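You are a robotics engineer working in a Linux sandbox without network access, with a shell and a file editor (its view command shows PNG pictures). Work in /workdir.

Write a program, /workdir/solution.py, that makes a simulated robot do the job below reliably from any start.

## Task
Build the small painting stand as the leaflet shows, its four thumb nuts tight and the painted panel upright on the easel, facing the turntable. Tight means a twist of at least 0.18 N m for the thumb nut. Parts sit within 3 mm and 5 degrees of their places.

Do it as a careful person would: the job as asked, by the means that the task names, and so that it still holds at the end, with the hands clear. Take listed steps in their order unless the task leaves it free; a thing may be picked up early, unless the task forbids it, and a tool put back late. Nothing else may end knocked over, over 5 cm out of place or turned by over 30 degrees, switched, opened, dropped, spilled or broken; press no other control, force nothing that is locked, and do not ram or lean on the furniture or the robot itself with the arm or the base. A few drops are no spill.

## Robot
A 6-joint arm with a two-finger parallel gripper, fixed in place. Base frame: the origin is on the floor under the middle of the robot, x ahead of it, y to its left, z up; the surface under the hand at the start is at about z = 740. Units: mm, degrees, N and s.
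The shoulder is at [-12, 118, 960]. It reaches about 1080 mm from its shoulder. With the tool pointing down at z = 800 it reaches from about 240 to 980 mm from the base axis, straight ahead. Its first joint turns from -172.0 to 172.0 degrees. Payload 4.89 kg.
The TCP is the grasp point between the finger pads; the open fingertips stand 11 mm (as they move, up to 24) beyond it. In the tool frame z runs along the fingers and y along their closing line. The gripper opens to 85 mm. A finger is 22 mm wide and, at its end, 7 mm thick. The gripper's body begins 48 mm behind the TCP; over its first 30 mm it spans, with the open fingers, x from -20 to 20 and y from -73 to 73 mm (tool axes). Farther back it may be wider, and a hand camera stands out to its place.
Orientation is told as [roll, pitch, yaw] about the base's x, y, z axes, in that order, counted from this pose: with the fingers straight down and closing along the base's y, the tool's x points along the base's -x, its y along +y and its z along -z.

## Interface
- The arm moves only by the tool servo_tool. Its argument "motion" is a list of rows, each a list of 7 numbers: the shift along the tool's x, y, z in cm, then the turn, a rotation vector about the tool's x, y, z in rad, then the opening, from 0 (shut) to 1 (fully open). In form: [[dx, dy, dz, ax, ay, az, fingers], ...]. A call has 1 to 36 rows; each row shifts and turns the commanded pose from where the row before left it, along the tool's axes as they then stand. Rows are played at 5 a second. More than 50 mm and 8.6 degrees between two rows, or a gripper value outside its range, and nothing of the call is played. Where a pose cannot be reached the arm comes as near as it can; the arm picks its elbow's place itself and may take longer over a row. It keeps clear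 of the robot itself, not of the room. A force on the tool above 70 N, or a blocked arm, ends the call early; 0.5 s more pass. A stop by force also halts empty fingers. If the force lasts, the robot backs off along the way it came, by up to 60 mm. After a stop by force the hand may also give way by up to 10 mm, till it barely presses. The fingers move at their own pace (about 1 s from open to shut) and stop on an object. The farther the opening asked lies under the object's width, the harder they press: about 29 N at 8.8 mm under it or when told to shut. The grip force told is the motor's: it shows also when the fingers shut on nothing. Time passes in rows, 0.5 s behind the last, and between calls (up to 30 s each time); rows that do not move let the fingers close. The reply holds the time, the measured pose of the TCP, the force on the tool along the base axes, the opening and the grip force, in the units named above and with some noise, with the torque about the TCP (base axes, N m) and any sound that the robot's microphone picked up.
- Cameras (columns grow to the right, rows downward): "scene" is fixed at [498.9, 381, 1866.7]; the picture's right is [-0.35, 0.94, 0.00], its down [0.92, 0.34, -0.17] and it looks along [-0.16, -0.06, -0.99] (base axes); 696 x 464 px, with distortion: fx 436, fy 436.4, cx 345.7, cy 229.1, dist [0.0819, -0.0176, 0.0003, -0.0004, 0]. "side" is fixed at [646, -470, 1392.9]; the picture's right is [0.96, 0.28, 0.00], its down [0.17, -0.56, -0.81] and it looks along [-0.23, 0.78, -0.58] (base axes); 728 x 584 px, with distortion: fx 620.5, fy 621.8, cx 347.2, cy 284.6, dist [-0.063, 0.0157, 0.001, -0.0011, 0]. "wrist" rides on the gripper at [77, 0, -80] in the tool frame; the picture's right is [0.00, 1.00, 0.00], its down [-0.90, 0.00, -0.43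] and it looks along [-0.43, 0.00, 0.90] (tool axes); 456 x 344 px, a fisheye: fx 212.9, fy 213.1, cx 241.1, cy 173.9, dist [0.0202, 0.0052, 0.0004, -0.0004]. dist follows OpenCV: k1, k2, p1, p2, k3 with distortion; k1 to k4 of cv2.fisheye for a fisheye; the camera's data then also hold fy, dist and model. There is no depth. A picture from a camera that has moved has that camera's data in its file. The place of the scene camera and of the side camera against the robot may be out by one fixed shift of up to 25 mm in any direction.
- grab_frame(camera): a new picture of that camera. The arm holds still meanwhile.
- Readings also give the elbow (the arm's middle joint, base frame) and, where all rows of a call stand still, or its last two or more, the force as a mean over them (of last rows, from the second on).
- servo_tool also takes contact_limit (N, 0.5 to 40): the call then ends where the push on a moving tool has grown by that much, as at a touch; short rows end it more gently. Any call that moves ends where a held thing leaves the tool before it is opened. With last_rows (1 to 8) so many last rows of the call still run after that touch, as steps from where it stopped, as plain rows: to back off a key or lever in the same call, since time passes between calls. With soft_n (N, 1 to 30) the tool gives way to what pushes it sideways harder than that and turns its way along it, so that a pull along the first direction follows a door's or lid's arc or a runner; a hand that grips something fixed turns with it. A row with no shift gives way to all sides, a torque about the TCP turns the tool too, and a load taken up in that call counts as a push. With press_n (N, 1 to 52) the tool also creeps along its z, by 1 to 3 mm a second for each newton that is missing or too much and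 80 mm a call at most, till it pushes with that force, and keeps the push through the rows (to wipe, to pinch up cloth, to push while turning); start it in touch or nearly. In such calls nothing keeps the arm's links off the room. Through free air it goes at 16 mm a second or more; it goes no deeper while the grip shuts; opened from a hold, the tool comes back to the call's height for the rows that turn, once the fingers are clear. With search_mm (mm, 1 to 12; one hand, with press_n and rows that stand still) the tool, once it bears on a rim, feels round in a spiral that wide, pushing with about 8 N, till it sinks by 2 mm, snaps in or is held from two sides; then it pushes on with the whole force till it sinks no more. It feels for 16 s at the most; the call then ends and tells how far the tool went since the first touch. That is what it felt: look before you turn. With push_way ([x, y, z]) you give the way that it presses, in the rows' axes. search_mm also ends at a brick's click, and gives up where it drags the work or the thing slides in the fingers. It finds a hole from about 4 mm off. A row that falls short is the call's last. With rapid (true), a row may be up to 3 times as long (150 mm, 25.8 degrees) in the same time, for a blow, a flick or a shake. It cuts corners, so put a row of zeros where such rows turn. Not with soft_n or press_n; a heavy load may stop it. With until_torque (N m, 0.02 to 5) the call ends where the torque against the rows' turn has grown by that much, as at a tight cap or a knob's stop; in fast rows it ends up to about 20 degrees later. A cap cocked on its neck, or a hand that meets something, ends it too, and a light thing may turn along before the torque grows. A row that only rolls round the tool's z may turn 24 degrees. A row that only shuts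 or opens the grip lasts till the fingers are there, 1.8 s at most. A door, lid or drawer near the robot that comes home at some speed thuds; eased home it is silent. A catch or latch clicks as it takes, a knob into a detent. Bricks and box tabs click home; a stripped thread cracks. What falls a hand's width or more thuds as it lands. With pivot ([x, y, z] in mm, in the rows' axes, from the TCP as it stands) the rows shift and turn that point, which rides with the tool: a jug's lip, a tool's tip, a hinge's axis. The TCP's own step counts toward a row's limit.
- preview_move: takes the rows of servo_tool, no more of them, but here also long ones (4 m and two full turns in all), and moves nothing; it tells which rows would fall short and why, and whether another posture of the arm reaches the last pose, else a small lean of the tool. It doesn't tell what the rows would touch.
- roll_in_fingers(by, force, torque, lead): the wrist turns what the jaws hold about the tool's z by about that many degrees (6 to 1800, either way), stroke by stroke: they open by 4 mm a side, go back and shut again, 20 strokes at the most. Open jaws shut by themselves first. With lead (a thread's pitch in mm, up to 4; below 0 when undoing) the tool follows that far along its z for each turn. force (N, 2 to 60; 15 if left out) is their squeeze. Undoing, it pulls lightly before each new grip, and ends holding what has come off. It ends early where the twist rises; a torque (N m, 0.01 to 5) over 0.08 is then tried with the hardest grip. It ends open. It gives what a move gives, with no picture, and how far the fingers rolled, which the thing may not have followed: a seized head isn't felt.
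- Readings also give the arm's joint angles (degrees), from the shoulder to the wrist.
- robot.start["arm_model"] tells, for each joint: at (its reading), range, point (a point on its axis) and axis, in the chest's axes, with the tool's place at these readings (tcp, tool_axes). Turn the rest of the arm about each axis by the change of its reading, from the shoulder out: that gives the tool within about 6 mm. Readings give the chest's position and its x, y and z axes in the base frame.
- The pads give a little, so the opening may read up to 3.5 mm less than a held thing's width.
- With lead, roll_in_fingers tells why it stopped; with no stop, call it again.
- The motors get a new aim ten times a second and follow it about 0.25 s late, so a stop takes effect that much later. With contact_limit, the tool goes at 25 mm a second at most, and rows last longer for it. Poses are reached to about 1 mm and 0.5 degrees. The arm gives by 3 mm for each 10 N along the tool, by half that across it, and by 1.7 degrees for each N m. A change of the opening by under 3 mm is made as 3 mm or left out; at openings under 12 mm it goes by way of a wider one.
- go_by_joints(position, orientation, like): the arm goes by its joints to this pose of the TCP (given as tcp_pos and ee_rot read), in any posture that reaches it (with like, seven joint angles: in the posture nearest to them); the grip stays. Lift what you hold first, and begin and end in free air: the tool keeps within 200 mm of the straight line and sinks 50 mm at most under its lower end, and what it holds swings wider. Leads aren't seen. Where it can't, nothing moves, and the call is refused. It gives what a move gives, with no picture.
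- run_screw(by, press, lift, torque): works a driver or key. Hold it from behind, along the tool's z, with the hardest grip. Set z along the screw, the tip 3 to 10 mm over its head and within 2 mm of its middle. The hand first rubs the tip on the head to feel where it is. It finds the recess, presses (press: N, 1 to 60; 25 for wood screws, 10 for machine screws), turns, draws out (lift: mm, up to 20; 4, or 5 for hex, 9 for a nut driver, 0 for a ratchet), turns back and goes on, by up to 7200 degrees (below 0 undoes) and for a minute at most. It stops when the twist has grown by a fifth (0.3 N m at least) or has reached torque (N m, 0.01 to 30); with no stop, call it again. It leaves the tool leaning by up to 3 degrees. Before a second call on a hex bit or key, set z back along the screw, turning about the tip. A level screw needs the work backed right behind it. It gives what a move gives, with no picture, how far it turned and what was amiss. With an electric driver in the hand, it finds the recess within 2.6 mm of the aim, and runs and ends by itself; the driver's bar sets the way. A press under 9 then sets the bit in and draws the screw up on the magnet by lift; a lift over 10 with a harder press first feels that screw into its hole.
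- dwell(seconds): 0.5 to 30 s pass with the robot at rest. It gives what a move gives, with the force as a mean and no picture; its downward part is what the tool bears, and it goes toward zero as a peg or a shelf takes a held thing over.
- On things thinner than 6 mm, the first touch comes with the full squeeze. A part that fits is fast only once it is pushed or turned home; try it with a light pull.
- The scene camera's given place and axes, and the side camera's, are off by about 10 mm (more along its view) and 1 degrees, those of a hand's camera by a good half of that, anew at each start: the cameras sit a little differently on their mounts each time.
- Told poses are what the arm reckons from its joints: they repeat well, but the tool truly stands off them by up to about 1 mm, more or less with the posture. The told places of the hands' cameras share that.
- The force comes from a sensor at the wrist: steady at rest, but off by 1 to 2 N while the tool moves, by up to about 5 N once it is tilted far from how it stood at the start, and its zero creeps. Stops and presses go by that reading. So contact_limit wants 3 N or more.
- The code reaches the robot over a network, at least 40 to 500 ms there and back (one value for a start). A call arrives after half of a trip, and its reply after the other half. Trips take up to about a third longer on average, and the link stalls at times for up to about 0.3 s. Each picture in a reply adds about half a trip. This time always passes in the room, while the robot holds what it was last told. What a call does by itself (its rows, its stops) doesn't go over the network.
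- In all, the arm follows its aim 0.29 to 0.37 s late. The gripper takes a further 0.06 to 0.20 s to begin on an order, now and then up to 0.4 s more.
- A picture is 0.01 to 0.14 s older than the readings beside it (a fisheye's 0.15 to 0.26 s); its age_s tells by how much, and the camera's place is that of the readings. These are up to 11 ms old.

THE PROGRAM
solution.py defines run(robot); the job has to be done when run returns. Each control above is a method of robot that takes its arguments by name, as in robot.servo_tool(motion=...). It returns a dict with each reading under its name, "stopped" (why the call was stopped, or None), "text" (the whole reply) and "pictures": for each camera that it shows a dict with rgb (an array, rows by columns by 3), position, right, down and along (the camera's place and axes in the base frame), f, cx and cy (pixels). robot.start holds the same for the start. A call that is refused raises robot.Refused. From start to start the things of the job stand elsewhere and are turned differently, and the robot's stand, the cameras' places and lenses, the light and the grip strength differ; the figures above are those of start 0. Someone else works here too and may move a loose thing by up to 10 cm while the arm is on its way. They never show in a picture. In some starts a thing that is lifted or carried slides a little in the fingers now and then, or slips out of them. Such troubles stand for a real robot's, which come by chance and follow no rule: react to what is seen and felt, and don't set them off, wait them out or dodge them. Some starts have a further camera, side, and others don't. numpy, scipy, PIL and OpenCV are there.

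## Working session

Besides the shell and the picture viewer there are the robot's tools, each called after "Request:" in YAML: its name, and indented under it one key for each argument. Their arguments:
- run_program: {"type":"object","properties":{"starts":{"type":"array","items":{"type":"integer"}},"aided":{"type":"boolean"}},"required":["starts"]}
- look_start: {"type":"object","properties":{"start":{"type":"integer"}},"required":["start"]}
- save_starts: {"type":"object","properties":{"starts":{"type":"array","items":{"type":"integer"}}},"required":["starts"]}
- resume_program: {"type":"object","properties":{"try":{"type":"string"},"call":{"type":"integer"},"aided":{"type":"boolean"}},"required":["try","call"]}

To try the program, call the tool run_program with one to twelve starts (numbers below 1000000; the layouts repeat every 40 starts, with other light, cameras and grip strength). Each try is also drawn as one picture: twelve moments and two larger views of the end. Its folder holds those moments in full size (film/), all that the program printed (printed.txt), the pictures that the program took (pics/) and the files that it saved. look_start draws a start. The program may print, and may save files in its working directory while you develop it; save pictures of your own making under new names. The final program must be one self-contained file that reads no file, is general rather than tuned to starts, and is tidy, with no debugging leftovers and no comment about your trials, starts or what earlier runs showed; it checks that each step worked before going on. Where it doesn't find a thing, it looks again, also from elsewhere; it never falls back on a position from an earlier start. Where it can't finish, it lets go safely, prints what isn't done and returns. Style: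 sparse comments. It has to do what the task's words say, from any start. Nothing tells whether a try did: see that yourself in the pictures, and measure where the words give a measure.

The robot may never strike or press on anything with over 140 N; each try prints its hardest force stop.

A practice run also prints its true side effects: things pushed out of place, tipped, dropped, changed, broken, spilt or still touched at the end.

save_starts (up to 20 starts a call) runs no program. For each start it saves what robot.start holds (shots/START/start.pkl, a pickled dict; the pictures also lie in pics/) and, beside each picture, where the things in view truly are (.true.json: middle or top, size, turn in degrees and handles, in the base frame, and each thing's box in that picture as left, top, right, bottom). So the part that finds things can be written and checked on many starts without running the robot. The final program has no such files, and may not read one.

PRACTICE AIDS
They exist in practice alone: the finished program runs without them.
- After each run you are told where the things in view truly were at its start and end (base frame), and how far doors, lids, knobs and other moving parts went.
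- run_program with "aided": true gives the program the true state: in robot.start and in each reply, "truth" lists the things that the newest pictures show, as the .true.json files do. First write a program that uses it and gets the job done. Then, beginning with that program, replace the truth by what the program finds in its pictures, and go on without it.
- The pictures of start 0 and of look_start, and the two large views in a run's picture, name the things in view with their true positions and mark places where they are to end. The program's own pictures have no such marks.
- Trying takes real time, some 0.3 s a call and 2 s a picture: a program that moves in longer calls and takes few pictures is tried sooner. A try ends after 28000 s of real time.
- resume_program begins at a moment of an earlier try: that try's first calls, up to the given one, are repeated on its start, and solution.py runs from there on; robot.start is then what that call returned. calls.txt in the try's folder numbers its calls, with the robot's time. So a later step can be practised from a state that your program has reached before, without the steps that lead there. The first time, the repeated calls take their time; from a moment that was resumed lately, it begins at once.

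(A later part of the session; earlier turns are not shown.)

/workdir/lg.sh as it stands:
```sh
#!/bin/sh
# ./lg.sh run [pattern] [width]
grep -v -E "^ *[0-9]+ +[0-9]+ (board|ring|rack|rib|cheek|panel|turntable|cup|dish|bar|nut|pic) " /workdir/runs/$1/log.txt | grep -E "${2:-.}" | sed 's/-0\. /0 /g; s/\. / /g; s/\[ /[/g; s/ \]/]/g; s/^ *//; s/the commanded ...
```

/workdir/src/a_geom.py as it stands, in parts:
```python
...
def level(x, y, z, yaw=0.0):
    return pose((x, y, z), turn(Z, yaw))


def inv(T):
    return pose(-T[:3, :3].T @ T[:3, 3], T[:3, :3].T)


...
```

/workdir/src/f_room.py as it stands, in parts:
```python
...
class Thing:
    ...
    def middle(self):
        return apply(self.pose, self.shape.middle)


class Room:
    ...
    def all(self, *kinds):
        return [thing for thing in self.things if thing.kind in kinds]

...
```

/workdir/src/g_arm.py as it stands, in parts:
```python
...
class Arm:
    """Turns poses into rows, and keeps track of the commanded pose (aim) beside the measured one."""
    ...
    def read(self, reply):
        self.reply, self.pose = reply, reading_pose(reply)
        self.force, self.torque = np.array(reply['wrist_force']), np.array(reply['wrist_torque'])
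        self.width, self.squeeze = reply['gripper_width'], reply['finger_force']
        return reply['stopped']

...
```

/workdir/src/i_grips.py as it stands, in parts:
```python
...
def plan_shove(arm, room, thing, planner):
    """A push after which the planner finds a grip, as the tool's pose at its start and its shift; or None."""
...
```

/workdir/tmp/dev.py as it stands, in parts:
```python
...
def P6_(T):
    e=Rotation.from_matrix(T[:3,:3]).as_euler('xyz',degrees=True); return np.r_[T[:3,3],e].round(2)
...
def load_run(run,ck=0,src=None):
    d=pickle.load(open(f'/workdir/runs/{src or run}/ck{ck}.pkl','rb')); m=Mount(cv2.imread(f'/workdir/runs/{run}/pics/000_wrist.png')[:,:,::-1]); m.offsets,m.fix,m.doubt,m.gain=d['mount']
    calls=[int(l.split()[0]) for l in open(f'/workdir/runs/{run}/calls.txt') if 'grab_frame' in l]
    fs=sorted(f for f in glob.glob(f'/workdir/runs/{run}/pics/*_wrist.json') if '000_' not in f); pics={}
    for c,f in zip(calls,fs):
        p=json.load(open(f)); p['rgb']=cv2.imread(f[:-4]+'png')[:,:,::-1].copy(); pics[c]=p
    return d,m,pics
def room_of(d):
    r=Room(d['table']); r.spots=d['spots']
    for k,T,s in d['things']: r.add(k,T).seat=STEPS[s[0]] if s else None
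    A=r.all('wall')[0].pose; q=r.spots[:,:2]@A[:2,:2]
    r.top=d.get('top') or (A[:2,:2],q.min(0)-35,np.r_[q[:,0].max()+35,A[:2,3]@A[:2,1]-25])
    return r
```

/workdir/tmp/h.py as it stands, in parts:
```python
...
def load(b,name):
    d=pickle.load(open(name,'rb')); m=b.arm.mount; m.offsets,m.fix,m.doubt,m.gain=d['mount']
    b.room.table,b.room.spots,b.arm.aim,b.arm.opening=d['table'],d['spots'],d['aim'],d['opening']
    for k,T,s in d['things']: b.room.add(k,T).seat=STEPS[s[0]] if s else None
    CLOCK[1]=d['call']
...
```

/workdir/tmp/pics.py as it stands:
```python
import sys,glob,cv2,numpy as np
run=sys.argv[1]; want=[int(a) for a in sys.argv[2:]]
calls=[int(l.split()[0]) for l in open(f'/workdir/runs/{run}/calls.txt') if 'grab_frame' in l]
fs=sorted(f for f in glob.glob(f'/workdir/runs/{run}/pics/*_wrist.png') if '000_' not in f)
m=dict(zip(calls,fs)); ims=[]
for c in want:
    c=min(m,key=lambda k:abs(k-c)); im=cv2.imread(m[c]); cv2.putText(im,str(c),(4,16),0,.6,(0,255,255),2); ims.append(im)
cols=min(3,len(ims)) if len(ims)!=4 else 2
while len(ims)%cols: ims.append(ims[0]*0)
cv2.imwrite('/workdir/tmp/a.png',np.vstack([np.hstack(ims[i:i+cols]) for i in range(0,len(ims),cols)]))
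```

```bash
cd /workdir && ./lg.sh 026_start61 . 260 | awk '$1>=545' | head -50; tail -32 runs/026_start61/calls.txt | cut -c1-200
```

```text
548  1226 hold <[634.3 303 773.3 0.1 -0.1 135.9] d[0.5 0 0 0 0.1 0.2] e0.99 c0.25 s0.62 n91> <[633.2 304.1 771.8 0.1 0 135.9] d[0.4 -0.1 2.2 -0.1 0 0.2] e0.99 c0.28 s0.63 n93> [1.9 0 -1.1 0.1 0 -0.2]
549  1228 entry False 11.27 [-0.6 -0.5 11.2 0 0.1 -0.2] [-0.1 -0.3 0.6]
550  1232 down True -0.83 [-0.4 -0.6 -0.4 0 -0.3 -0.2] [0 -0.7 1.5] [0 -0.1 -0.1]
558  1247 inspect bar <[636.4 301.7 749.9 0 0 135.9] d[-0.5 0.3 -0.2 0 0 -0.4] e0.85 c0.74 s0.80 n254>
561  1259 pick <[636.2 301.4 750 0 0 135.9] d[-0.2 -0.3 0.1 0 0 0] e0.94 c0.86 s0.90 n136> 3.08 [0 0 34.7 180 0 0] [636.4 301.7 784.6 180 0 135.9] 0 [419.8 541.3 812.8 0 0 -111.1]
566  1268 grip 6.00 30.80 [1.3 0.3 0.8] [0.5 -0.6 -0.4 -0.2 0 -0.1]
570  1276 hold <[418.3 541.3 848.1 -0.3 -0.1 -111.1] d[0.5 0.1 0 0 0 -0.1] e0.97 c0.81 s0.89 n65> <[418.2 541.1 846.6 -0.2 -2.2 -111.1] d[-0.2 0.2 -2.5 0.1 2.2 -0.1] e0.97 c0.82 s0.89 n65> [0.7 -0.1 -1.5 0.1 -2.2 0.1]
570  1276 stand deck <[504.5 508.5 784 0 0 68.8] d[-0.2 -0.1 -0.8 0 0 -0.1] e0.93 c0.81 s0.87 n295>
571  1279 entry False 24.24 [0.1 -0.7 24.2 -0.2 0 0] [0.5 0 0.4]
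572  1284 down True -1.46 [-0.4 -0.4 -1.5 -0.2 -0.1 0] [0.5 0.3 0.8] [-0.1 0.1 0]
575  1287 stand deck <[504.7 508.6 783.7 0 0 68.8] d[0.2 0.1 -1.1 0 0 0] e0.97 c0.79 s0.88 n341>
575  1287 check bar <[418.9 541.4 812.6 0.5 0.4 68.9] d[-0.9 0 -0.2 -0.2 0.6 0] e0.96 c0.89 s0.93 n129> [0.3 0.5 -1.5 -0.2 -0.1 -180]
575  1287 STEP 12 bar cpu 129.35
582  1311 inspect bar <[706.9 396.9 739.1 0 0 135.7] d[-0.1 -0.1 -0.2 0 0 0] e0.98 c0.52 s0.75 n275>
582  1311 shove [771.8 353.4 765.4 155 0 -44.3] [-22.2 21.6 0]
583  1337 TROUBLE Trouble('the hand met something on its way')
590  1353 inspect bar <[707 396.9 739.4 0 0 -44.5] d[0 0.1 -0.1 0 0 0.2] e0.94 c0.60 s0.77 n277>
590  1353 shove [771.8 353.1 765.7 155 0 -44.5] [-22.1 21.7 0]
591  1383 TROUBLE Trouble('the hand met something on its way')
595  1395 TROUBLE Trouble('the arm fell short of its aim')
599  1402 TROUBLE Trouble('the arm fell short of its aim')
603  1410 TROUBLE Trouble('the arm fell short of its aim')
576 1289.3 s go_by_joints
577 1296.6 s servo_tool
578 1298.7 s servo_tool
579 1298.9 s grab_frame
580 1308.3 s servo_tool
581 1310.9 s servo_tool
582 1311.2 s grab_frame
583 1337.2 s servo_tool
584 1338.2 s servo_tool
585 1339.7 s servo_tool
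586 1341.1 s go_by_joints
587 1349.1 s servo_tool
588 1349.3 s grab_frame
589 1352.8 s servo_tool
590 1353.0 s grab_frame
591 1382.9 s servo_tool
592 1383.9 s servo_tool
593 1385.2 s servo_tool
594 1386.8 s go_by_joints
595 1395.3 s servo_tool
596 1396.3 s servo_tool
597 1399.7 s servo_tool
598 1400.8 s go_by_joints
599 1402.4 s servo_tool
600 1403.5 s servo_tool
601 1406.7 s servo_tool
602 1407.9 s go_by_joints
603 1409.6 s servo_tool
604 1410.6 s servo_tool
605 1413.8 s servo_tool
606 1414.8 s go_by_joints
607 1421.4 s servo_tool
```

View /workdir/runs/026_start61/film.png

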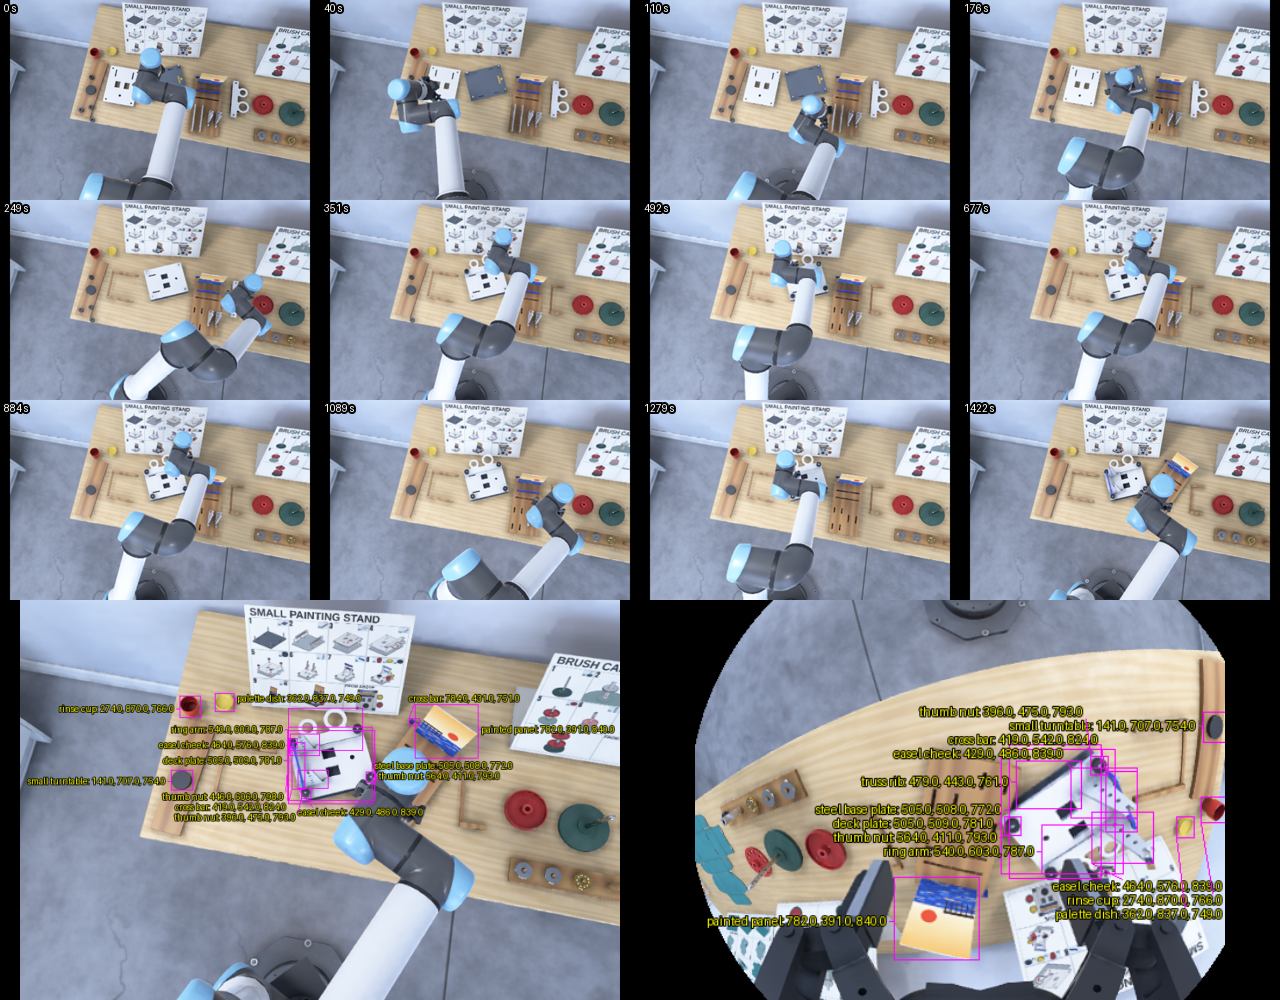

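```bash
cd /workdir && ./lg.sh 026_start54 . 260 | awk '$1>=560' | head -30; python3 tmp/pics.py 026_start54 612 615 622; cat tmp/pl.py
```

```text
562  1328 stand deck <[372.6 439.5 784.5 0 0 -142.3] d[0.4 0 -0.2 0 0 0] e0.99 c0.79 s0.89 n300>
562  1328 check cheek <[373.4 360.8 784.6 0.5 0.5 -142.1] d[0.3 -0.2 -0.1 -0.1 -0.7 0.2] e0.92 c0.33 s0.63 n182> [0.3 -0.3 -1 0 -0.1 0]
562  1328 STEP 10 cheek cpu 116.61
568  1341 inspect cheek <[473.4 179 757.6 0.2 0 -45.2] d[0.4 -0.1 0.7 0 0.2 0.2] e0.88 c0.76 s0.82 n313>
571  1346 pick <[473.9 179.3 757.5 0.2 0 -44.9] d[0.5 0.3 -0.1 0 0 0.2] e0.97 c0.88 s0.92 n174> 0.31 [0 9 118.2 180 0 -90] [479.4 185.1 875.8 -180 0.2 -135.2] 0 [448.3 419.9 784.7 0 0 -142.2]
576  1356 grip 6.10 21.40 [0.6 0.5 -0.7] [-0.2 -0.1 0.2 -0.1 0 0.1]
580  1363 stand deck <[372.5 439.3 783.8 0 0 -142.4] d[0.1 -0.2 -0.9 0 0 -0.2] e0.95 c0.82 s0.88 n252>
581  1366 entry False 16.10 [-0.3 0.4 16.1 0 0.1 0.2] [0.8 0.3 -0.7]
582  1370 down True -0.30 [-0.3 -0.1 -0.3 0.1 0.1 0.2] [0.9 0.2 0] [-0.1 0.1 0]
585  1373 stand deck <[372.3 439.2 783.8 0 0 -142.2] d[-0.1 -0.2 -0.9 0 0 0.1] e0.93 c0.71 s0.82 n292>
585  1373 check cheek <[448.4 419.7 784.5 0 0.2 -142.1] d[-0.1 0 -0.2 0.1 -0.2 0.2] e0.81 c0.25 s0.53 n181> [-0.4 -0.2 -0.3 0.1 0.1 0.2]
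585  1373 STEP 11 bar cpu 120.57
591  1388 inspect bar <[581.8 463.3 738.6 -15.5 0.2 -31.8] d[-0.6 -3.8 -1.2 -13.4 8.5 -0.1] e0.70 c0.45 s0.53 n276>
593  1401 inspect bar <[584.2 469.7 739.9 0 0 148.3] d[0 0 0 0 0 -0.] e0.98 c0.38 s0.68 n411>
596  1423 pick <[585.2 468.8 739.8 0 0 148.3] d[1 -0.9 -0.1 0 0 0] e0.97 c0.87 s0.92 n136> 0.18 [0 0 32.2 180 0 0] [584.2 469.7 772.1 180 0 148.3] 0 [428 367.4 812.7 0 0 -142.3]
601  1432 grip 6.10 21.10 [1 0.3 -0.8] [0.7 -0.1 -0.3 -0.1 0 0]
605  1440 hold <[426.5 367 848 0 0.1 -142.5] d[1.1 0 0 0 0 0.1] e0.91 c0.69 s0.80 n65> <[426.8 367.3 841.7 0 -1.7 -142.4] d[0 0 -1.8 0 1.8 0] e0.95 c0.75 s0.85 n65> [0.8 0 -6.2 0 -1.8 0]
605  1440 stand deck <[372.5 439.4 784.7 0 0 -142.2] d[0.1 0.1 0 0 0 0.1] e0.93 c0.73 s0.83 n289>
606  1442 entry False 23.77 [0.6 -0.1 23.8 0.1 0 -0.1] [0.9 0.4 -0.4]
607  1447 down True -3.33 [-0.1 -0.4 -3.3 0.1 -0.4 -0.1] [0.9 0.6 -0.8] [-0.1 0.1 0]
610  1450 stand deck <[372.7 439.6 784.5 0 0 -142.2] d[0.3 0.2 -0.2 0 0 0.1] e0.91 c0.73 s0.82 n343>
610  1450 check bar <[428.1 367.6 812.5 -0.4 -0.2 -142.5] d[-0.2 -0.1 -0.2 0.2 0.4 -0.3] e0.96 c0.82 s0.89 n131> [0.1 -0.4 -3.3 0.1 -0.4 -0.1]
610  1450 STEP 12 bar cpu 145.37
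616  1463 inspect bar <[478.7 325.3 738.9 -15.1 0 45.1] d[1.3 -1.6 -0.6 -7 -7.8 0] e0.84 c0.75 s0.78 n173>
616  1463 TROUBLE Trouble('there is no room to grip the bar')
622  1501 inspect bar <[474.4 328.4 738.7 0 0 45.1] d[-0.1 0.4 0.3 0 0 0.1] e0.93 c0.70 s0.81 n272>
622  1501 TROUBLE Trouble('there is no room to grip the bar')
628  1539 inspect bar <[478.4 324.9 739.6 -14.2 -0.7 45] d[1.5 -2 1.3 -8.7 -9.8 -0.1] e0.95 c0.73 s0.82 n192>
628  1539 TROUBLE Trouble('there is no room to grip the bar')
634  1578 inspect bar <[477 326 738.4 9.5 0 -134.9] d[0.6 -0.8 0.3 -4 -4 0] e0.92 c0.73 s0.81 n196>
exec(open('/workdir/tmp/dev.py').read()); exec(open('/workdir/tmp/layout.py').read())
class R: pass
for i in map(int,sys.argv[1:]):
    R.start=pickle.load(open(f'/workdir/shots/{i}/start.pkl','rb')); arm=Arm(R); room=true_room(i); out=[]; t0=time.time()
    for st in STEPS:
        seat=Seat(room.all(st.support)[0].pose@st.seat,st.depth)
        ob=lambda th:-Obstacles(room.solids(th)).gap(th.middle[None]+(0,0,90),90)
        cands=[th for th in room.all(st.kind) if th.seat is None]
        if not cands: continue
        th=min(cands,key=ob); txt=''; worst=0
        for n in range(4):
            q=plan_move(arm,room,th,seat)
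            if not q: txt+=' STUCK'; break
            direct=q.seat is seat; T=q.pick@q.grip.pose
            start=arm.viewpoint(th.middle,heading(th.middle),14,260)
            if arm.linkage.solve(start) and not arm.route(start,backed(T),hand_skin(q.pick_opening),Obstacles(room.solids(),room.table)): txt+=' NOWAY'
            pts=np.vstack([hand_skin(q.grip.width),apply(inv(q.grip.pose),th.shape.P)])
            if not arm.route(shifted(T,35*upward(q.pick)),shifted(q.place,(q.seat.depth+15)*upward(q.place))@q.grip.pose,pts,Obstacles(room.solids(th),room.table)): txt+=' NOCARRY'
            if not direct or q.cost>6.5 or st.kind=='ring' and q.grip.width>40: txt+=f"[c{q.cost:.0f} l{angle(T[:3,2],-Z):.0f}/{angle((q.place@q.grip.pose)[:3,2],-Z):.0f} w{q.grip.width:.0f}]"
            th.pose=q.place
            if direct: break
        th.pose=seat.pose; th.seat=st
        if txt: out.append(st.kind+txt)
    print(i,f'{time.time()-t0:.0f}s','; '.join(out),flush=True)
```

View /workdir/tmp/a.png

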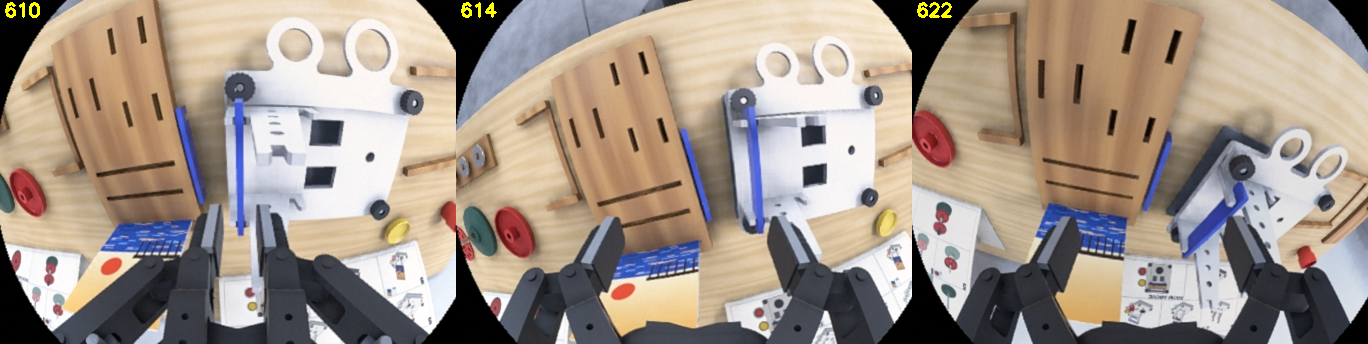

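```bash
cd /workdir && cat src/b_parts.py | cut -c1-220; cat src/c_hand.py | sed -n 1,50p | cut -c1-200
```

```text
# ---------------------------------------------------------------- the kit
# The stand's frame lies on top of the base plate, with its front towards -y.

CORNERS = [(sx * 70, sy * 90) for sx in (1, -1) for sy in (1, -1)]
DECK_TOP, RING_TOP = 34, 40
THREAD, STUD = 6, 13  # how far the thread and the stud stand above a nut's seat
NUT_SEATS = [(x, y, RING_TOP if x > 0 else DECK_TOP) for x, y in CORNERS]
CHEEK_Y, EASEL_LEAN = 62.0, 12.0

RIB_OUTLINE = [(-72, 0), (-60, 0), (-60, -3.5), (-58.5, -5), (-31.5, -5), (-30, -3.5), (-30, 0), (30, 0),
               (30, -3.5), (31.5, -5), (58.5, -5), (60, -3.5), (60, 0), (72, 0), (72, 26), (-72, 26)]
CHEEK_OUTLINE = [(-40, 0), (-17, 0), (-17, -11), (-16, -12), (22, -12), (23, -11), (23, 0), (40, 0), (40, 48),
                 (34, 48), (32.2, 46), (32.2, 38), (25.6, 38), (25.6, 46), (23.8, 48), (21, 48), (21, 120),
                 (15.6, 120), (13.8, 118), (13.8, 110), (7.2, 110), (7.2, 118), (5.4, 120), (0, 120), (-24.2, 10),
                 (-29.5, 10), (-30.7, 24), (-33.9, 27), (-40, 24)]
BAR_OUTLINE = [(-62, 0), (-53.5, 0), (-51.3, 4), (-51.3, 10), (-44.7, 10), (-44.7, 4), (-42.5, 0), (42.5, 0),
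               (44.7, 4), (44.7, 10), (51.3, 10), (51.3, 4), (53.5, 0), (62, 0), (62, 22), (-62, 22)]
RING_OUTLINE = ([(-16, -102), (15, -102), (15, -66), (18, -63), (22, -62)] + arc(46, -40, 32, -132, 132)
                + [(20, -18), (15, -14), (15, 13), (19, 16)] + arc(40, 40, 26, -128, 128)
                + [(19, 63), (15, 67), (15, 102), (-16, 102)])

SHAPES = {
    'base': Plate([rounded(85, 105, 6)] + [rectangle(x, y / 2, 3.3, 15.5) for x, y in CORNERS],
                  -8, 0, face_edges=True),
    'deck': Plate([rounded(85, 105, 6), arc(0, -58, 6.4)] + [arc(x, y, 4.6) for x, y in CORNERS]
                  + [rectangle(s * 26, 2, 14, 18) for s in (1, -1)]
                  + [rectangle(s * 48, 65, 3.3, 20.5) for s in (1, -1)], -8, 0, face_edges=True),
    'ring': Plate([RING_OUTLINE, arc(0, 90, 4.6), arc(0, -90, 4.6), arc(46, -40, 21.5), arc(40, 40, 15.4)],
                  -6, 0, face_edges=True),
    'rib': Plate([RIB_OUTLINE], -3, 3, (Y, Z, X)),
    'cheek': Plate([CHEEK_OUTLINE], -3, 3, (Y, Z, X)),
    'bar': Plate([BAR_OUTLINE], -3, 3, (X, Z, -Y)),
    'panel': Plate([rectangle(0, 89, 63.5, 89)], -2, 2, (X, Z, -Y)),
    'nut': Turned([(4, 0), (9, 0), (9, 4), (12.9, 4), (12.9, 16), (4, 16)]),
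    'cup': Turned([(0, 0), (18, 0), (21, 4), (21, 26), (24.9, 26), (24.9, 52), (0, 52)]),
    'dish': Turned([(0, 0), (13, 0), (15, 2), (15, 6), (25.5, 6), (25.5, 19), (0, 19)]),
    'turntable': Turned([(0, 0), (4.8, 0), (6, 1.2), (6, 8), (27, 8), (27, 20), (0, 20)]),
    'stud': Turned([(0, -DECK_TOP), (4, -DECK_TOP), (4, STUD), (0, STUD)]),
    'rack': Plate([rectangle(0, 0, 78, 152)] + [rectangle(0, y, 62.5, 3.3) for y in (42, 82)], -18, 0,
                  face_edges=True, step=4),
    'board': Plate([rectangle(0, 0, 43, 162)], -12, 0, face_edges=True, step=4),
    'deck rest': Plate([[(-75, -82), (75, -82), (75, -70), (-65, -70), (-65, 68), (75, 68), (75, 82), (-75, 82)]],
                       -22, -9, step=20),
    'ring rest': Plate([[(-36, -82), (48, -82), (48, -64), (-25, -64), (-25, 68), (48, 68), (48, 82), (-36, 82)]],
                       -20, -11, step=20),
    'leaflet': Plate([rectangle(0, 151.5, 220, 151.5)], -1, 1, (X, Z, -Y), step=8),
    'wall': Plate([rectangle(0, 50, 900, 50)], 0, 900, step=200),
}


# ---------------------------------------------------------------- the robot's own body

DOWN = np.diag([-1.0, 1.0, -1.0])
CAMERA = pose((77, 0, -80), turn(Z, 90) @ turn(X, -25.5))
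FULL_OPEN, WRIST = 85.0, 58.0
MAST = (24, 31, 42, 75, 90, 105, 130), (-45, -18, -15, -13, -7, -2, 6)  # how far the upper arm may lean back


def tip_reach(opening):
    return np.interp(opening, (0, 10, 25, 40, 54, 70, 85), (24.1, 24.3, 23.9, 22.6, 20.4, 16.4, 10.9))


def finger_boxes(opening):
    """The fingers and the palm as (low, high) boxes in the tool frame."""
    w, tip, spread = opening / 2, tip_reach(opening), opening / FULL_OPEN
    joint, knuckle = w + 23 + 8 * spread, 62 + 7 * spread
    side = [(8.5, w, w + 7.5, tip - 3, tip), (11, w, w + 7.5, tip - 8, tip - 3),
            (11, w, w + 13.5, tip - 40, tip - 8), (17, w, joint, tip - 54, tip - 38)]
    for s in (0.25, 0.5, 0.75, 1):
        outer, z = joint + s * (knuckle - joint), tip - 46 - s * (42 + 14 * spread)
        side.append((19, max(0, w * (1 - s) - 8), outer, z - 10, z + 9))
    boxes = [((-x, y0, z0), (x, y1, z1)) for x, y0, y1, z0, z1 in side]
    boxes += [((-x, -y1, z0), (x, -y0, z1)) for x, y0, y1, z0, z1 in side]
    return np.array(boxes + [((-20, -50, -95), (20, 50, -48))], float)


def box_skin(low, high, step=6):
    axes = [np.linspace(a, b, int((b - a) / step) + 2) for a, b in zip(low, high)]
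    P = np.stack(np.meshgrid(*axes), -1).reshape(-1, 3)
    return P[(np.isclose(P, low) | np.isclose(P, high)).any(1)]


HAND_BODY = np.vstack([box_skin((62, -21, -122), (104, 21, -73)), box_skin((35, -9, -135), (75, 9, -106)),
                       box_skin((-60, -25, -135), (-33, 25, -79)),
                       [(x, y, z) for x, y in arc(0, 0, 39) for z in range(-85, -200, -10)]])
HAND_SKINS = {}


def hand_skin(opening):
    key = round(opening)
    if key not in HAND_SKINS:
        HAND_SKINS[key] = np.vstack([box_skin(*box) for box in finger_boxes(key)] + [HAND_BODY])
    return HAND_SKINS[key]


def tool_pose(tcp, yaw, lean=0.0):
    """The hand pointing down, its camera behind it as seen along yaw; lean swings the fingers forward."""
    return pose(tcp, turn(Z, yaw) @ turn(Y, -lean) @ DOWN)
```

```bash
cd /workdir && cat > tmp/g2.py <<'E'
exec(open('/workdir/tmp/dev.py').read())
class R: start=pickle.load(open('/workdir/shots/14/start.pkl','rb'))
arm=Arm(R)
for ck in (0,9,11,12):
    d,m,pics=load_run('026_start54',ck); r=room_of(d)
    bar=min(r.all('bar'),key=lambda t:np.linalg.norm(t.middle[:2]-(474,329)))
    print(ck,P6_(bar.pose)); bar.pose=level(474.4,328.6,739.6,45.1)
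    rack=r.all('rack')[0]; print(' in rack frame',P6_(inv(rack.pose)@bar.pose),rack.shape.low,rack.shape.high, 'base',P6_(inv(r.all('base')[0].pose)@bar.pose))
    t0=time.time(); pl=functools.partial(plan_aside,arm,r,bar); q=pl(); print(' aside',q and (q.cost,P6_(q.grip.pose),q.pick_opening),time.time()-t0)
    t0=time.time(); s=plan_shove(arm,r,bar,pl); print(' shove',s and (P6_(s[0]),s[1]),time.time()-t0)
E
python3 tmp/g2.py
```

```text
0 [474.88 328.43 739.05  -2.51  -0.27  45.26]
 in rack frame [-84.94  39.83 -18.73   0.    -0.04  90.09] [ -78.2 -152.2  -18.2] [ 78.2 152.2   0.2] base [ -14.12  149.93  -11.1    -0.     -0.   -172.47]
 aside None 10.490723609924316
 shove None 13.633410930633545
9 [474.88 328.43 739.05  -2.51  -0.27  45.26]
 in rack frame [-84.94  39.83 -18.73   0.    -0.04  90.09] [ -78.2 -152.2  -18.2] [ 78.2 152.2   0.2] base [ -12.76  150.12  -11.1    -0.     -0.   -172.7 ]
 aside None 3.900806188583374
 shove None 13.28998851776123
11 [474.88 328.43 739.05  -2.51  -0.27  45.26]
 in rack frame [-84.94  39.83 -18.73   0.    -0.04  90.09] [ -78.2 -152.2  -18.2] [ 78.2 152.2   0.2] base [ -13.06  149.59  -11.1    -0.     -0.   -172.65]
 aside None 4.212366819381714
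 shove None 14.19199800491333
12 [474.88 328.43 739.05  -2.51  -0.27  45.26]
 in rack frame [-84.94  39.83 -18.73   0.    -0.04  90.09] [ -78.2 -152.2  -18.2] [ 78.2 152.2   0.2] base [ -12.63  149.61  -11.1    -0.     -0.   -172.73]
 aside None 3.1955642700195312
 shove None 15.429663181304932
```

```bash
cd /workdir && cat tmp/holds.py; python3 tmp/holds.py 026 600 | cut -c1-200 | head -40; grep -h " down " runs/02[56]_start*/log.txt | awk '{v=$5; if (v>3 || v<-3) print}' | wc -l
```

```text
import sys,re,glob
for f in sorted(glob.glob(f'/workdir/runs/{sys.argv[1]}_start*/log.txt')):
    out=[];kind=''
    for l in open(f):
        w=l.split()
        if w[2]=='STEP': kind=w[4]
        if w[2]=='TROUBLE' or w[2]=='SOUND': out.append(f"{w[0]}:{kind}:{' '.join(w[3:])[:45]}".replace("Trouble","").replace("'",""))
        if w[2]=='hold' and w[3]!='again' and kind!='cheek':
            ds=re.findall(r'd\[(.*?)\] e([\d.]+)',l); d=[float(x) for x in ds[1][0].split()]
            if max(abs(d[0]),abs(d[2]),abs(d[4]))>1.6 or float(ds[0][1])<0.6: out.append(f"{w[0]}:{kind} e{ds[0][1]}/{ds[1][1]} x{d[0]} z{d[2]} sw{d[4]}")
        if w[2]=='down' and abs(float(w[4]))>1.5: out.append(f"{w[0]}:{kind} short {w[4]}")
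    print(f.split('/')[-2],' | '.join(o for o in out if 'jams' not in o and 'clear way' not in o)[:int(sys.argv[2]) if len(sys.argv)>2 else 1500])
026_start52 165:nut e0.90/0.90 x-0.8 z-2.7 sw-0.1 | 167:nut short 5.97
026_start54 77:rib short 3.34 | 120:ring:Slipped(it slipped out of the fingers) | 146:ring short 17.46 | 213:nut:Slipped(it slipped out of the fingers) | 243:nut e0.92/0.93 x-1.2 z-2.9 sw-0.1 | 245:nu
026_start58 119:ring e0.88/0.89 x0.5 z-4.2 sw-0.1 | 165:nut e0.91/0.94 x-0.6 z-2.8 sw-0.1 | 234:nut e0.94/0.96 x-0.2 z-3.0 sw-0.1 | 622:bar e0.64/0.99 x-1.3 z1.2 sw-2.7 | 624:bar short -3.87 | 690:dis
026_start59 99:deck e0.89/0.89 x-0.0 z-4.1 sw-0.1 | 168:nut e0.87/0.88 x-0.5 z-3.7 sw-0.2 | 213:nut e0.86/0.90 x-1.0 z-3.1 sw-0.1 | 569:bar short -7.66 | 591:bar short -8.54 | 611:cup e0.88/0.89 x0.6 
026_start61 120:ring e0.83/0.84 x-0.2 z-4.0 sw0.2 | 189:nut e0.96/1.00 x-1.2 z-2.9 sw-0.1 | 548:bar e0.99/0.99 x0.4 z2.2 sw0.0 | 570:bar e0.97/0.97 x-0.2 z-2.5 sw2.2 | 583:bar:(the hand met something 
026_start62 121:ring short -2.99 | 170:nut short 7.04 | 192:nut e0.97/0.98 x-0.6 z-3.2 sw-0.1 | 215:nut e0.90/0.92 x-0.5 z-3.0 sw-0.1 | 217:nut short 1.57 | 261:nut e0.95/0.97 x-1.1 z-2.9 sw-0.1 | 263
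026_start63 54:rib short 3.89 | 124:ring short 3.12 | 134:ring:(it does not sit in its place) | 152:ring e0.70/0.72 x-0.5 z-4.4 sw-0.1 | 175:nut e0.87/0.89 x-1.0 z-2.9 sw-0.1 | 244:nut e0.91/0.94 x-0.
026_start76 96:deck e0.99/0.99 x0.2 z-4.0 sw0.0 | 142:nut e0.98/0.98 x-1.1 z-2.8 sw-0.1 | 188:nut e0.95/0.96 x-0.8 z-3.1 sw-0.1 | 211:nut e0.98/0.99 x-1.3 z-2.8 sw-0.1 | 544:bar e0.96/0.98 x-0.9 z-2.2
026_start82 99:deck e0.95/0.96 x-0.2 z-7.8 sw0.1 | 214:nut e0.94/0.94 x-1.3 z-2.9 sw-0.1 | 877:bar short -2.29 | 901:bar e0.98/0.98 x-1.6 z-2.3 sw2.0 | 903:bar short -4.71 | 926:cup short -1.55 | 970:
026_start84 98:deck e0.93/0.93 x0.0 z-4.4 sw0.0 | 144:nut e0.92/0.93 x-1.3 z-2.8 sw-0.1 | 215:nut short 6.13 | 577:bar e0.85/0.96 x-2.2 z-0.1 sw0.3 | 579:bar short -8.81 | 599:cup e0.50/0.62 x-1.7 z-2
026_start85 53:rib short 2.54 | 82:rib short 4.35 | 127:ring e0.99/1.00 x-0.6 z-1.7 sw1.0 | 129:ring short -5.32 | 151:ring:heard: thud stopped in row 18: the held thing | 151:ring:Slipped(it slipped 
026_start88 56:rib short 3.44 | 79:rib short 11.44 | 106:deck e0.22/0.79 x0.7 z7.1 sw-0.8 | 108:deck short 24.39 | 130:ring:heard: thud stopped in row 15: the held thing | 130:ring:Slipped(it slipped 
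59
```

```bash
cd /workdir && for f in runs/02[456]_start*/log.txt; do awk -v f=$(dirname $f) '/ STEP /{k=$5} / down /{v=$5; if (v>2.5 || v<-3) printf "%s %s %s %s; ", substr(f,6), $1, k, v}' $f; done | fold -w 200; echo; sed -n '/^class Fit/,/^class Chart/p' src/d_vision.py | head -90
```

```text
025_start40 52 rib 7.42; 025_start43 52 rib 4.25; 025_start43 556 bar -3.48; 025_start43 606 bar -3.95; 025_start44 553 bar -3.02; 025_start44 630 bar 7.06; 025_start44 661 bar 6.78; 025_start44 684 b
ar -3.84; 025_start45 131 ring -3.29; 025_start45 642 bar -3.37; 025_start47 579 bar 4.46; 025_start48 152 nut 6.84; 025_start48 536 bar -4.15; 025_start49 52 rib 3.57; 025_start49 214 nut 5.98; 025_s
tart50 544 bar -3.33; 025_start50 568 bar -3.74; 025_start51 94 rib 2.57; 025_start51 171 nut 6.27; 025_start51 504 cheek 17.28; 025_start51 552 bar -4.30; 025_start51 596 bar -4.72; 026_start52 167 n
ut 5.97; 026_start54 77 rib 3.34; 026_start54 146 ring 17.46; 026_start54 245 nut 6.22; 026_start54 607 bar -3.33; 026_start58 624 bar -3.87; 026_start59 569 bar -7.66; 026_start59 591 bar -8.54; 026_
start62 170 nut 7.04; 026_start62 593 bar -4.83; 026_start62 780 panel 5.59; 026_start63 54 rib 3.89; 026_start63 124 ring 3.12; 026_start63 568 cheek 14.09; 026_start63 581 cheek 13.29; 026_start63 5
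94 cheek 12.69; 026_start63 606 cheek 23.16; 026_start63 660 bar -5.41; 026_start63 683 bar -7.39; 026_start63 728 dish 3.61; 026_start76 546 bar -5.65; 026_start76 610 bar 5.92; 026_start82 903 bar -
4.71; 026_start84 215 nut 6.13; 026_start84 579 bar -8.81; 026_start84 653 cup 22.05; 026_start84 786 turntable 6.45; 026_start84 817 panel 4.39; 026_start85 53 rib 2.54; 026_start85 82 rib 4.35; 026_
start85 129 ring -5.32; 026_start85 181 ring -7.12; 026_start85 625 bar -8.17; 026_start85 769 turntable 6.69; 026_start88 56 rib 3.44; 026_start88 79 rib 11.44; 026_start88 108 deck 24.39; 026_start8
8 160 ring 18.93; 026_start88 283 nut -4.69; 
class Fit:
    """Moves a model until its edges lie on those in the views; sigma is its freedom in the frame about."""

    def __init__(self, kind, T, views, sigma, reaches=(3, 2, 1.5), others=(), about=None):
        about = pose(apply(T, SHAPES[kind].middle)) if about is None else about
        rest, x = inv(about) @ T, np.zeros(6)

        def placed(v):
            return about @ from_twist(v) @ rest

        for reach in reaches if views else ():
            matches = [view.match(kind, placed(x), reach, others) for view in views]
            poses = np.array([placed(v) for v in nudged(x)])
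            x = descend(np.hstack([m.errors(poses) for m in matches]), np.hstack([m.weight for m in matches]), x,
                        sigma, reach / 4)
        self.kind, self.pose, self.change = kind, placed(x), x
        self.matches = [view.match(kind, self.pose, 1.5, others) for view in views]
        self.count = sum(len(m.P) for m in self.matches)
        self.edge, self.colour = agreement(self.matches)
        self.score = (self.edge + self.colour) / 2


def nearest(views, p, count):
    shown = [view for view in views if view.shows(p + 20 * np.r_[np.eye(3), -np.eye(3)]).any()]
    return sorted(shown, key=lambda view: np.linalg.norm(view.camera[:3, 3] - p))[:count]


def calibrate(mount, bodies, views):
    """Finds the camera's true place on the hand from level (kind, pose) bodies; returns their poses."""
    free = np.array([30, 30, 30, 0, 0, 10.0])

    def unpack(v):
        return from_twist(v[:6]), [T @ from_twist(v[6 * k + 6:6 * k + 12]) for k, (_, T) in enumerate(bodies)]

    def errors(v):
        fix, poses = unpack(v)
        return np.concatenate([m.errors(poses[k], m.view.told @ fix) for k, m in matches])

    x, sigma = np.zeros(6 + 6 * len(bodies)), np.r_[[8] * 3, [0.8] * 3, np.tile(free, len(bodies))]
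    matches = []
    for k, (kind, T) in enumerate(bodies):
        for view in nearest(views, T[:3, 3], 11 if kind == 'base' else 8):
            fit = Fit(kind, T, [view], (15, 15, 15, 1.5, 1.5, 5), (12, 8, 5, 3, 2))
            if fit.edge > 0.6:
                matches.append((k, fit.matches[0]))
    for scale, reach in ((5, 0), (2, 0), (0.7, 0), (0.5, 2.5), (0.4, 1.5)):
        if reach:
            mount.fix, poses = unpack(x)
            mount.doubt = 2.0
            matches = [(k, m.view.match(bodies[k][0], poses[k], reach)) for k, m in matches]
        x = descend(np.array([errors(v) for v in nudged(x)]), np.hstack([m.weight for _, m in matches]), x, sigma,
                    scale)
    mount.fix, poses = unpack(x)
    return poses, agreement([m for _, m in matches])[0]
```

```bash
cd /workdir && python3 tmp/pics.py 026_start63 566 579 605 635 && ./lg.sh 026_start63 . 230 | awk '($1>=556 && $1<=567) || ($1>=609 && $1<=626)'; ./lg.sh 025_start51 . 200 | awk '($1>=502 && $1<=512)';  ./lg.sh 026_start88 . 200 | awk '($1>=78 && $1<=112)' | grep -v inspect
```

```text
557  1224 pick <[662.4 224.6 758.3 0.1 -0.1 -42.9] d[0.4 0.3 0.1 0 0 -0.3] e0.94 c0.82 s0.88 n169> 0.30 [0 9 118.2 180 0 -90] [667.8 230.9 876.5 -179.9 0.1 -132.6] 0 [509.9 545.5 785.3 0 0 47.4]
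562  1233 grip 6.00 25.00 [1.1 -0.5 1.1] [0.5 0.5 -0.3 0.1 0.1 -0.3]
566  1240 stand deck <[588 538.8 784.5 0 0 47.3] d[0 0 -0.8 0 0 -0.1] e0.87 c0.76 s0.82 n268>
567  1242 entry False 15.89 [-0.9 0.2 15.9 0 -0.2 0] [2.1 0.1 0.6]
609  1453 push {'search_mm': 3} : [1.9, -1.5, -0.4] 22.16 [1.6 3.5 22.1 0.7 0.3 -1] [0.4 0.9 6.5]
619  1470 inspect cheek <[662.5 224.5 758.9 0.1 0 -42.7] d[0 0 -0.2 0 0 0] e0.78 c0.84 s0.81 n351>
623  1481 inspect cheek <[662.1 224.6 758.2 0.2 0.1 -42.5] d[0 0 0 0 0 -0.] e0.77 c0.72 s0.74 n352>
626  1489 pick <[662.5 225 758.1 0.2 0 -43.1] d[0.3 0.5 -0.1 -0.1 -0.1 -0.6] e0.93 c0.86 s0.89 n169> 0.30 [0 9 118.2 180 0 -90] [668.1 230.9 876.4 179.9 0.2 -132.5] 0 [509.8 545.5 785.3 0 0 47.3]
502  1034 stand deck <[476.1 477.7 785.5 0 0 159.1] d[-0.7 -1 0.6 0 0 0] e0.91 c0.80 s0.85 n269>
503  1036 entry False 17.28 [0.2 0.9 17.3 0.1 0.2 -0.2] [0.5 -0.2 1.8]
504  1037 down False 17.28 [0.2 0.5 17.3 0 0.2 -0.2] [0.8 0.3 0.8] [-0.1 0.1 0]
505  1039 push {}  17.18 [0.1 0.5 17.2 0.2 0.1 -0.2] [0 -0.3 7.5]
506  1044 push {'search_mm': 4} : [1.6, 1.0, -11.8] stopped in row 10:sank;  5.28 [-1.1 -2.9 5.4 -0.7 0.1 0.4] [0.1 -0.2 1.1]
509  1047 stand deck <[475.6 478.1 785.4 0 0 159.2] d[-0.4 0.4 0.5 0 0 0.1] e0.93 c0.79 s0.86 n289>
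509  1047 check cheek <[409.3 437 784.9 0.1 0.1 159.6] d[0.2 0.1 0 -0.1 -0.1 0.4] e0.51 c0.00 s0.26 n188> [-1.3 -2.9 5.4 -0.7 0.1 0.3]
509  1047 STEP 10 cheek cpu 101.94
78   183 stand base <[343 418.2 751.5 0 0 175.5] d[0.9 -0.1 -0.1 0 0 0.7] e0.48 c0.22 s0.35 n151>
79   185 entry True 11.44 [-0.4 -0.3 11.8 0.6 -0.1 0] [0.8 -1.5 0.1]
79   185 down True 11.44 [-0.4 -0.3 11.8 0.6 -0.1 0] [0.8 -1.5 0.1] [0 0 0.]
80   187 push {}  11.34 [-0.4 -0.3 11.7 0.6 0 0.1] [-1.2 -2.1 7.4]
82   190 probe 1 [0 0.3 0.5 0.1 0 0] [0.3 -1.1 2.9]
84   193 probe 2 [0 -0.3 0.5 0 0 -0.1] [-0.6 -1.3 3.5]
88   198 stand base <[343.1 417 751.6 0 0 175.8] d[0 -1.2 0 0 0 0.3] e0.52 c0.29 s0.40 n171>
88   198 check rib <[412.4 414 751.4 0.1 -0.6 175.8] d[-0.4 2.2 -0.1 -0.1 0.6 0] e0.83 c0.21 s0.52 n109> [0.3 -0.6 11.7 0.6 0 179.9]
88   198 STEP 2 deck cpu 63.65
97   216 pick <[153.7 571.1 762.7 0.1 0.1 -49.9] d[-0.3 0 0.2 0.1 0 0] e0.99 c0.75 s0.87 n323> 0.45 [0 2 11.9 180 0 -90] [155.5 572.4 774.4 180 0 -139.9] 0 [343.1 417 785.5 0 0 175.8]
102   225 grip 24.10 31.00 [0.5 0 0.1] [0.1 0.5 -0.2 0.1 -0.1 -0.2]
106   233 hold <[342.4 414.6 826.9 0 0.1 175.9] d[-2 -0.7 0 0 0 0] e0.22 c0.23 s0.22 n255> <[343.3 417.3 819.8 0.8 0.1 175.9] d[0.7 0 7.1 -0.1 -0.8 0] e0.79 c0.89 s0.84 n266> [0 -0.8 -7.1 0.8 0.1 0]
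106   233 stand base <[343.1 417 751.5 0 0 175.8] d[0 0 0 0 0 0.] e0.00 c0.00 s0.00 n0>
107   235 entry False 31.09 [-0.1 0.2 31.1 0.1 -0.1 0.2] [0.8 -0.4 -3.3]
108   238 down True 24.39 [-0.3 -0.1 24.4 0.1 -0.3 0.1] [0 -0.6 -1.2] [-0.1 0.2 0]
109   240 push {}  24.09 [-0.3 -0.2 24.1 0 -0.3 0.2] [-0.7 -1.4 4.5]
110   247 push {'search_mm': 3} : [-0.3, 4.2, -24.6] stopped in row 10:sank;  -0.61 [0.3 -3.4 -0.7 2.5 0.2 0] [0.4 -0.6 -2.2]
```

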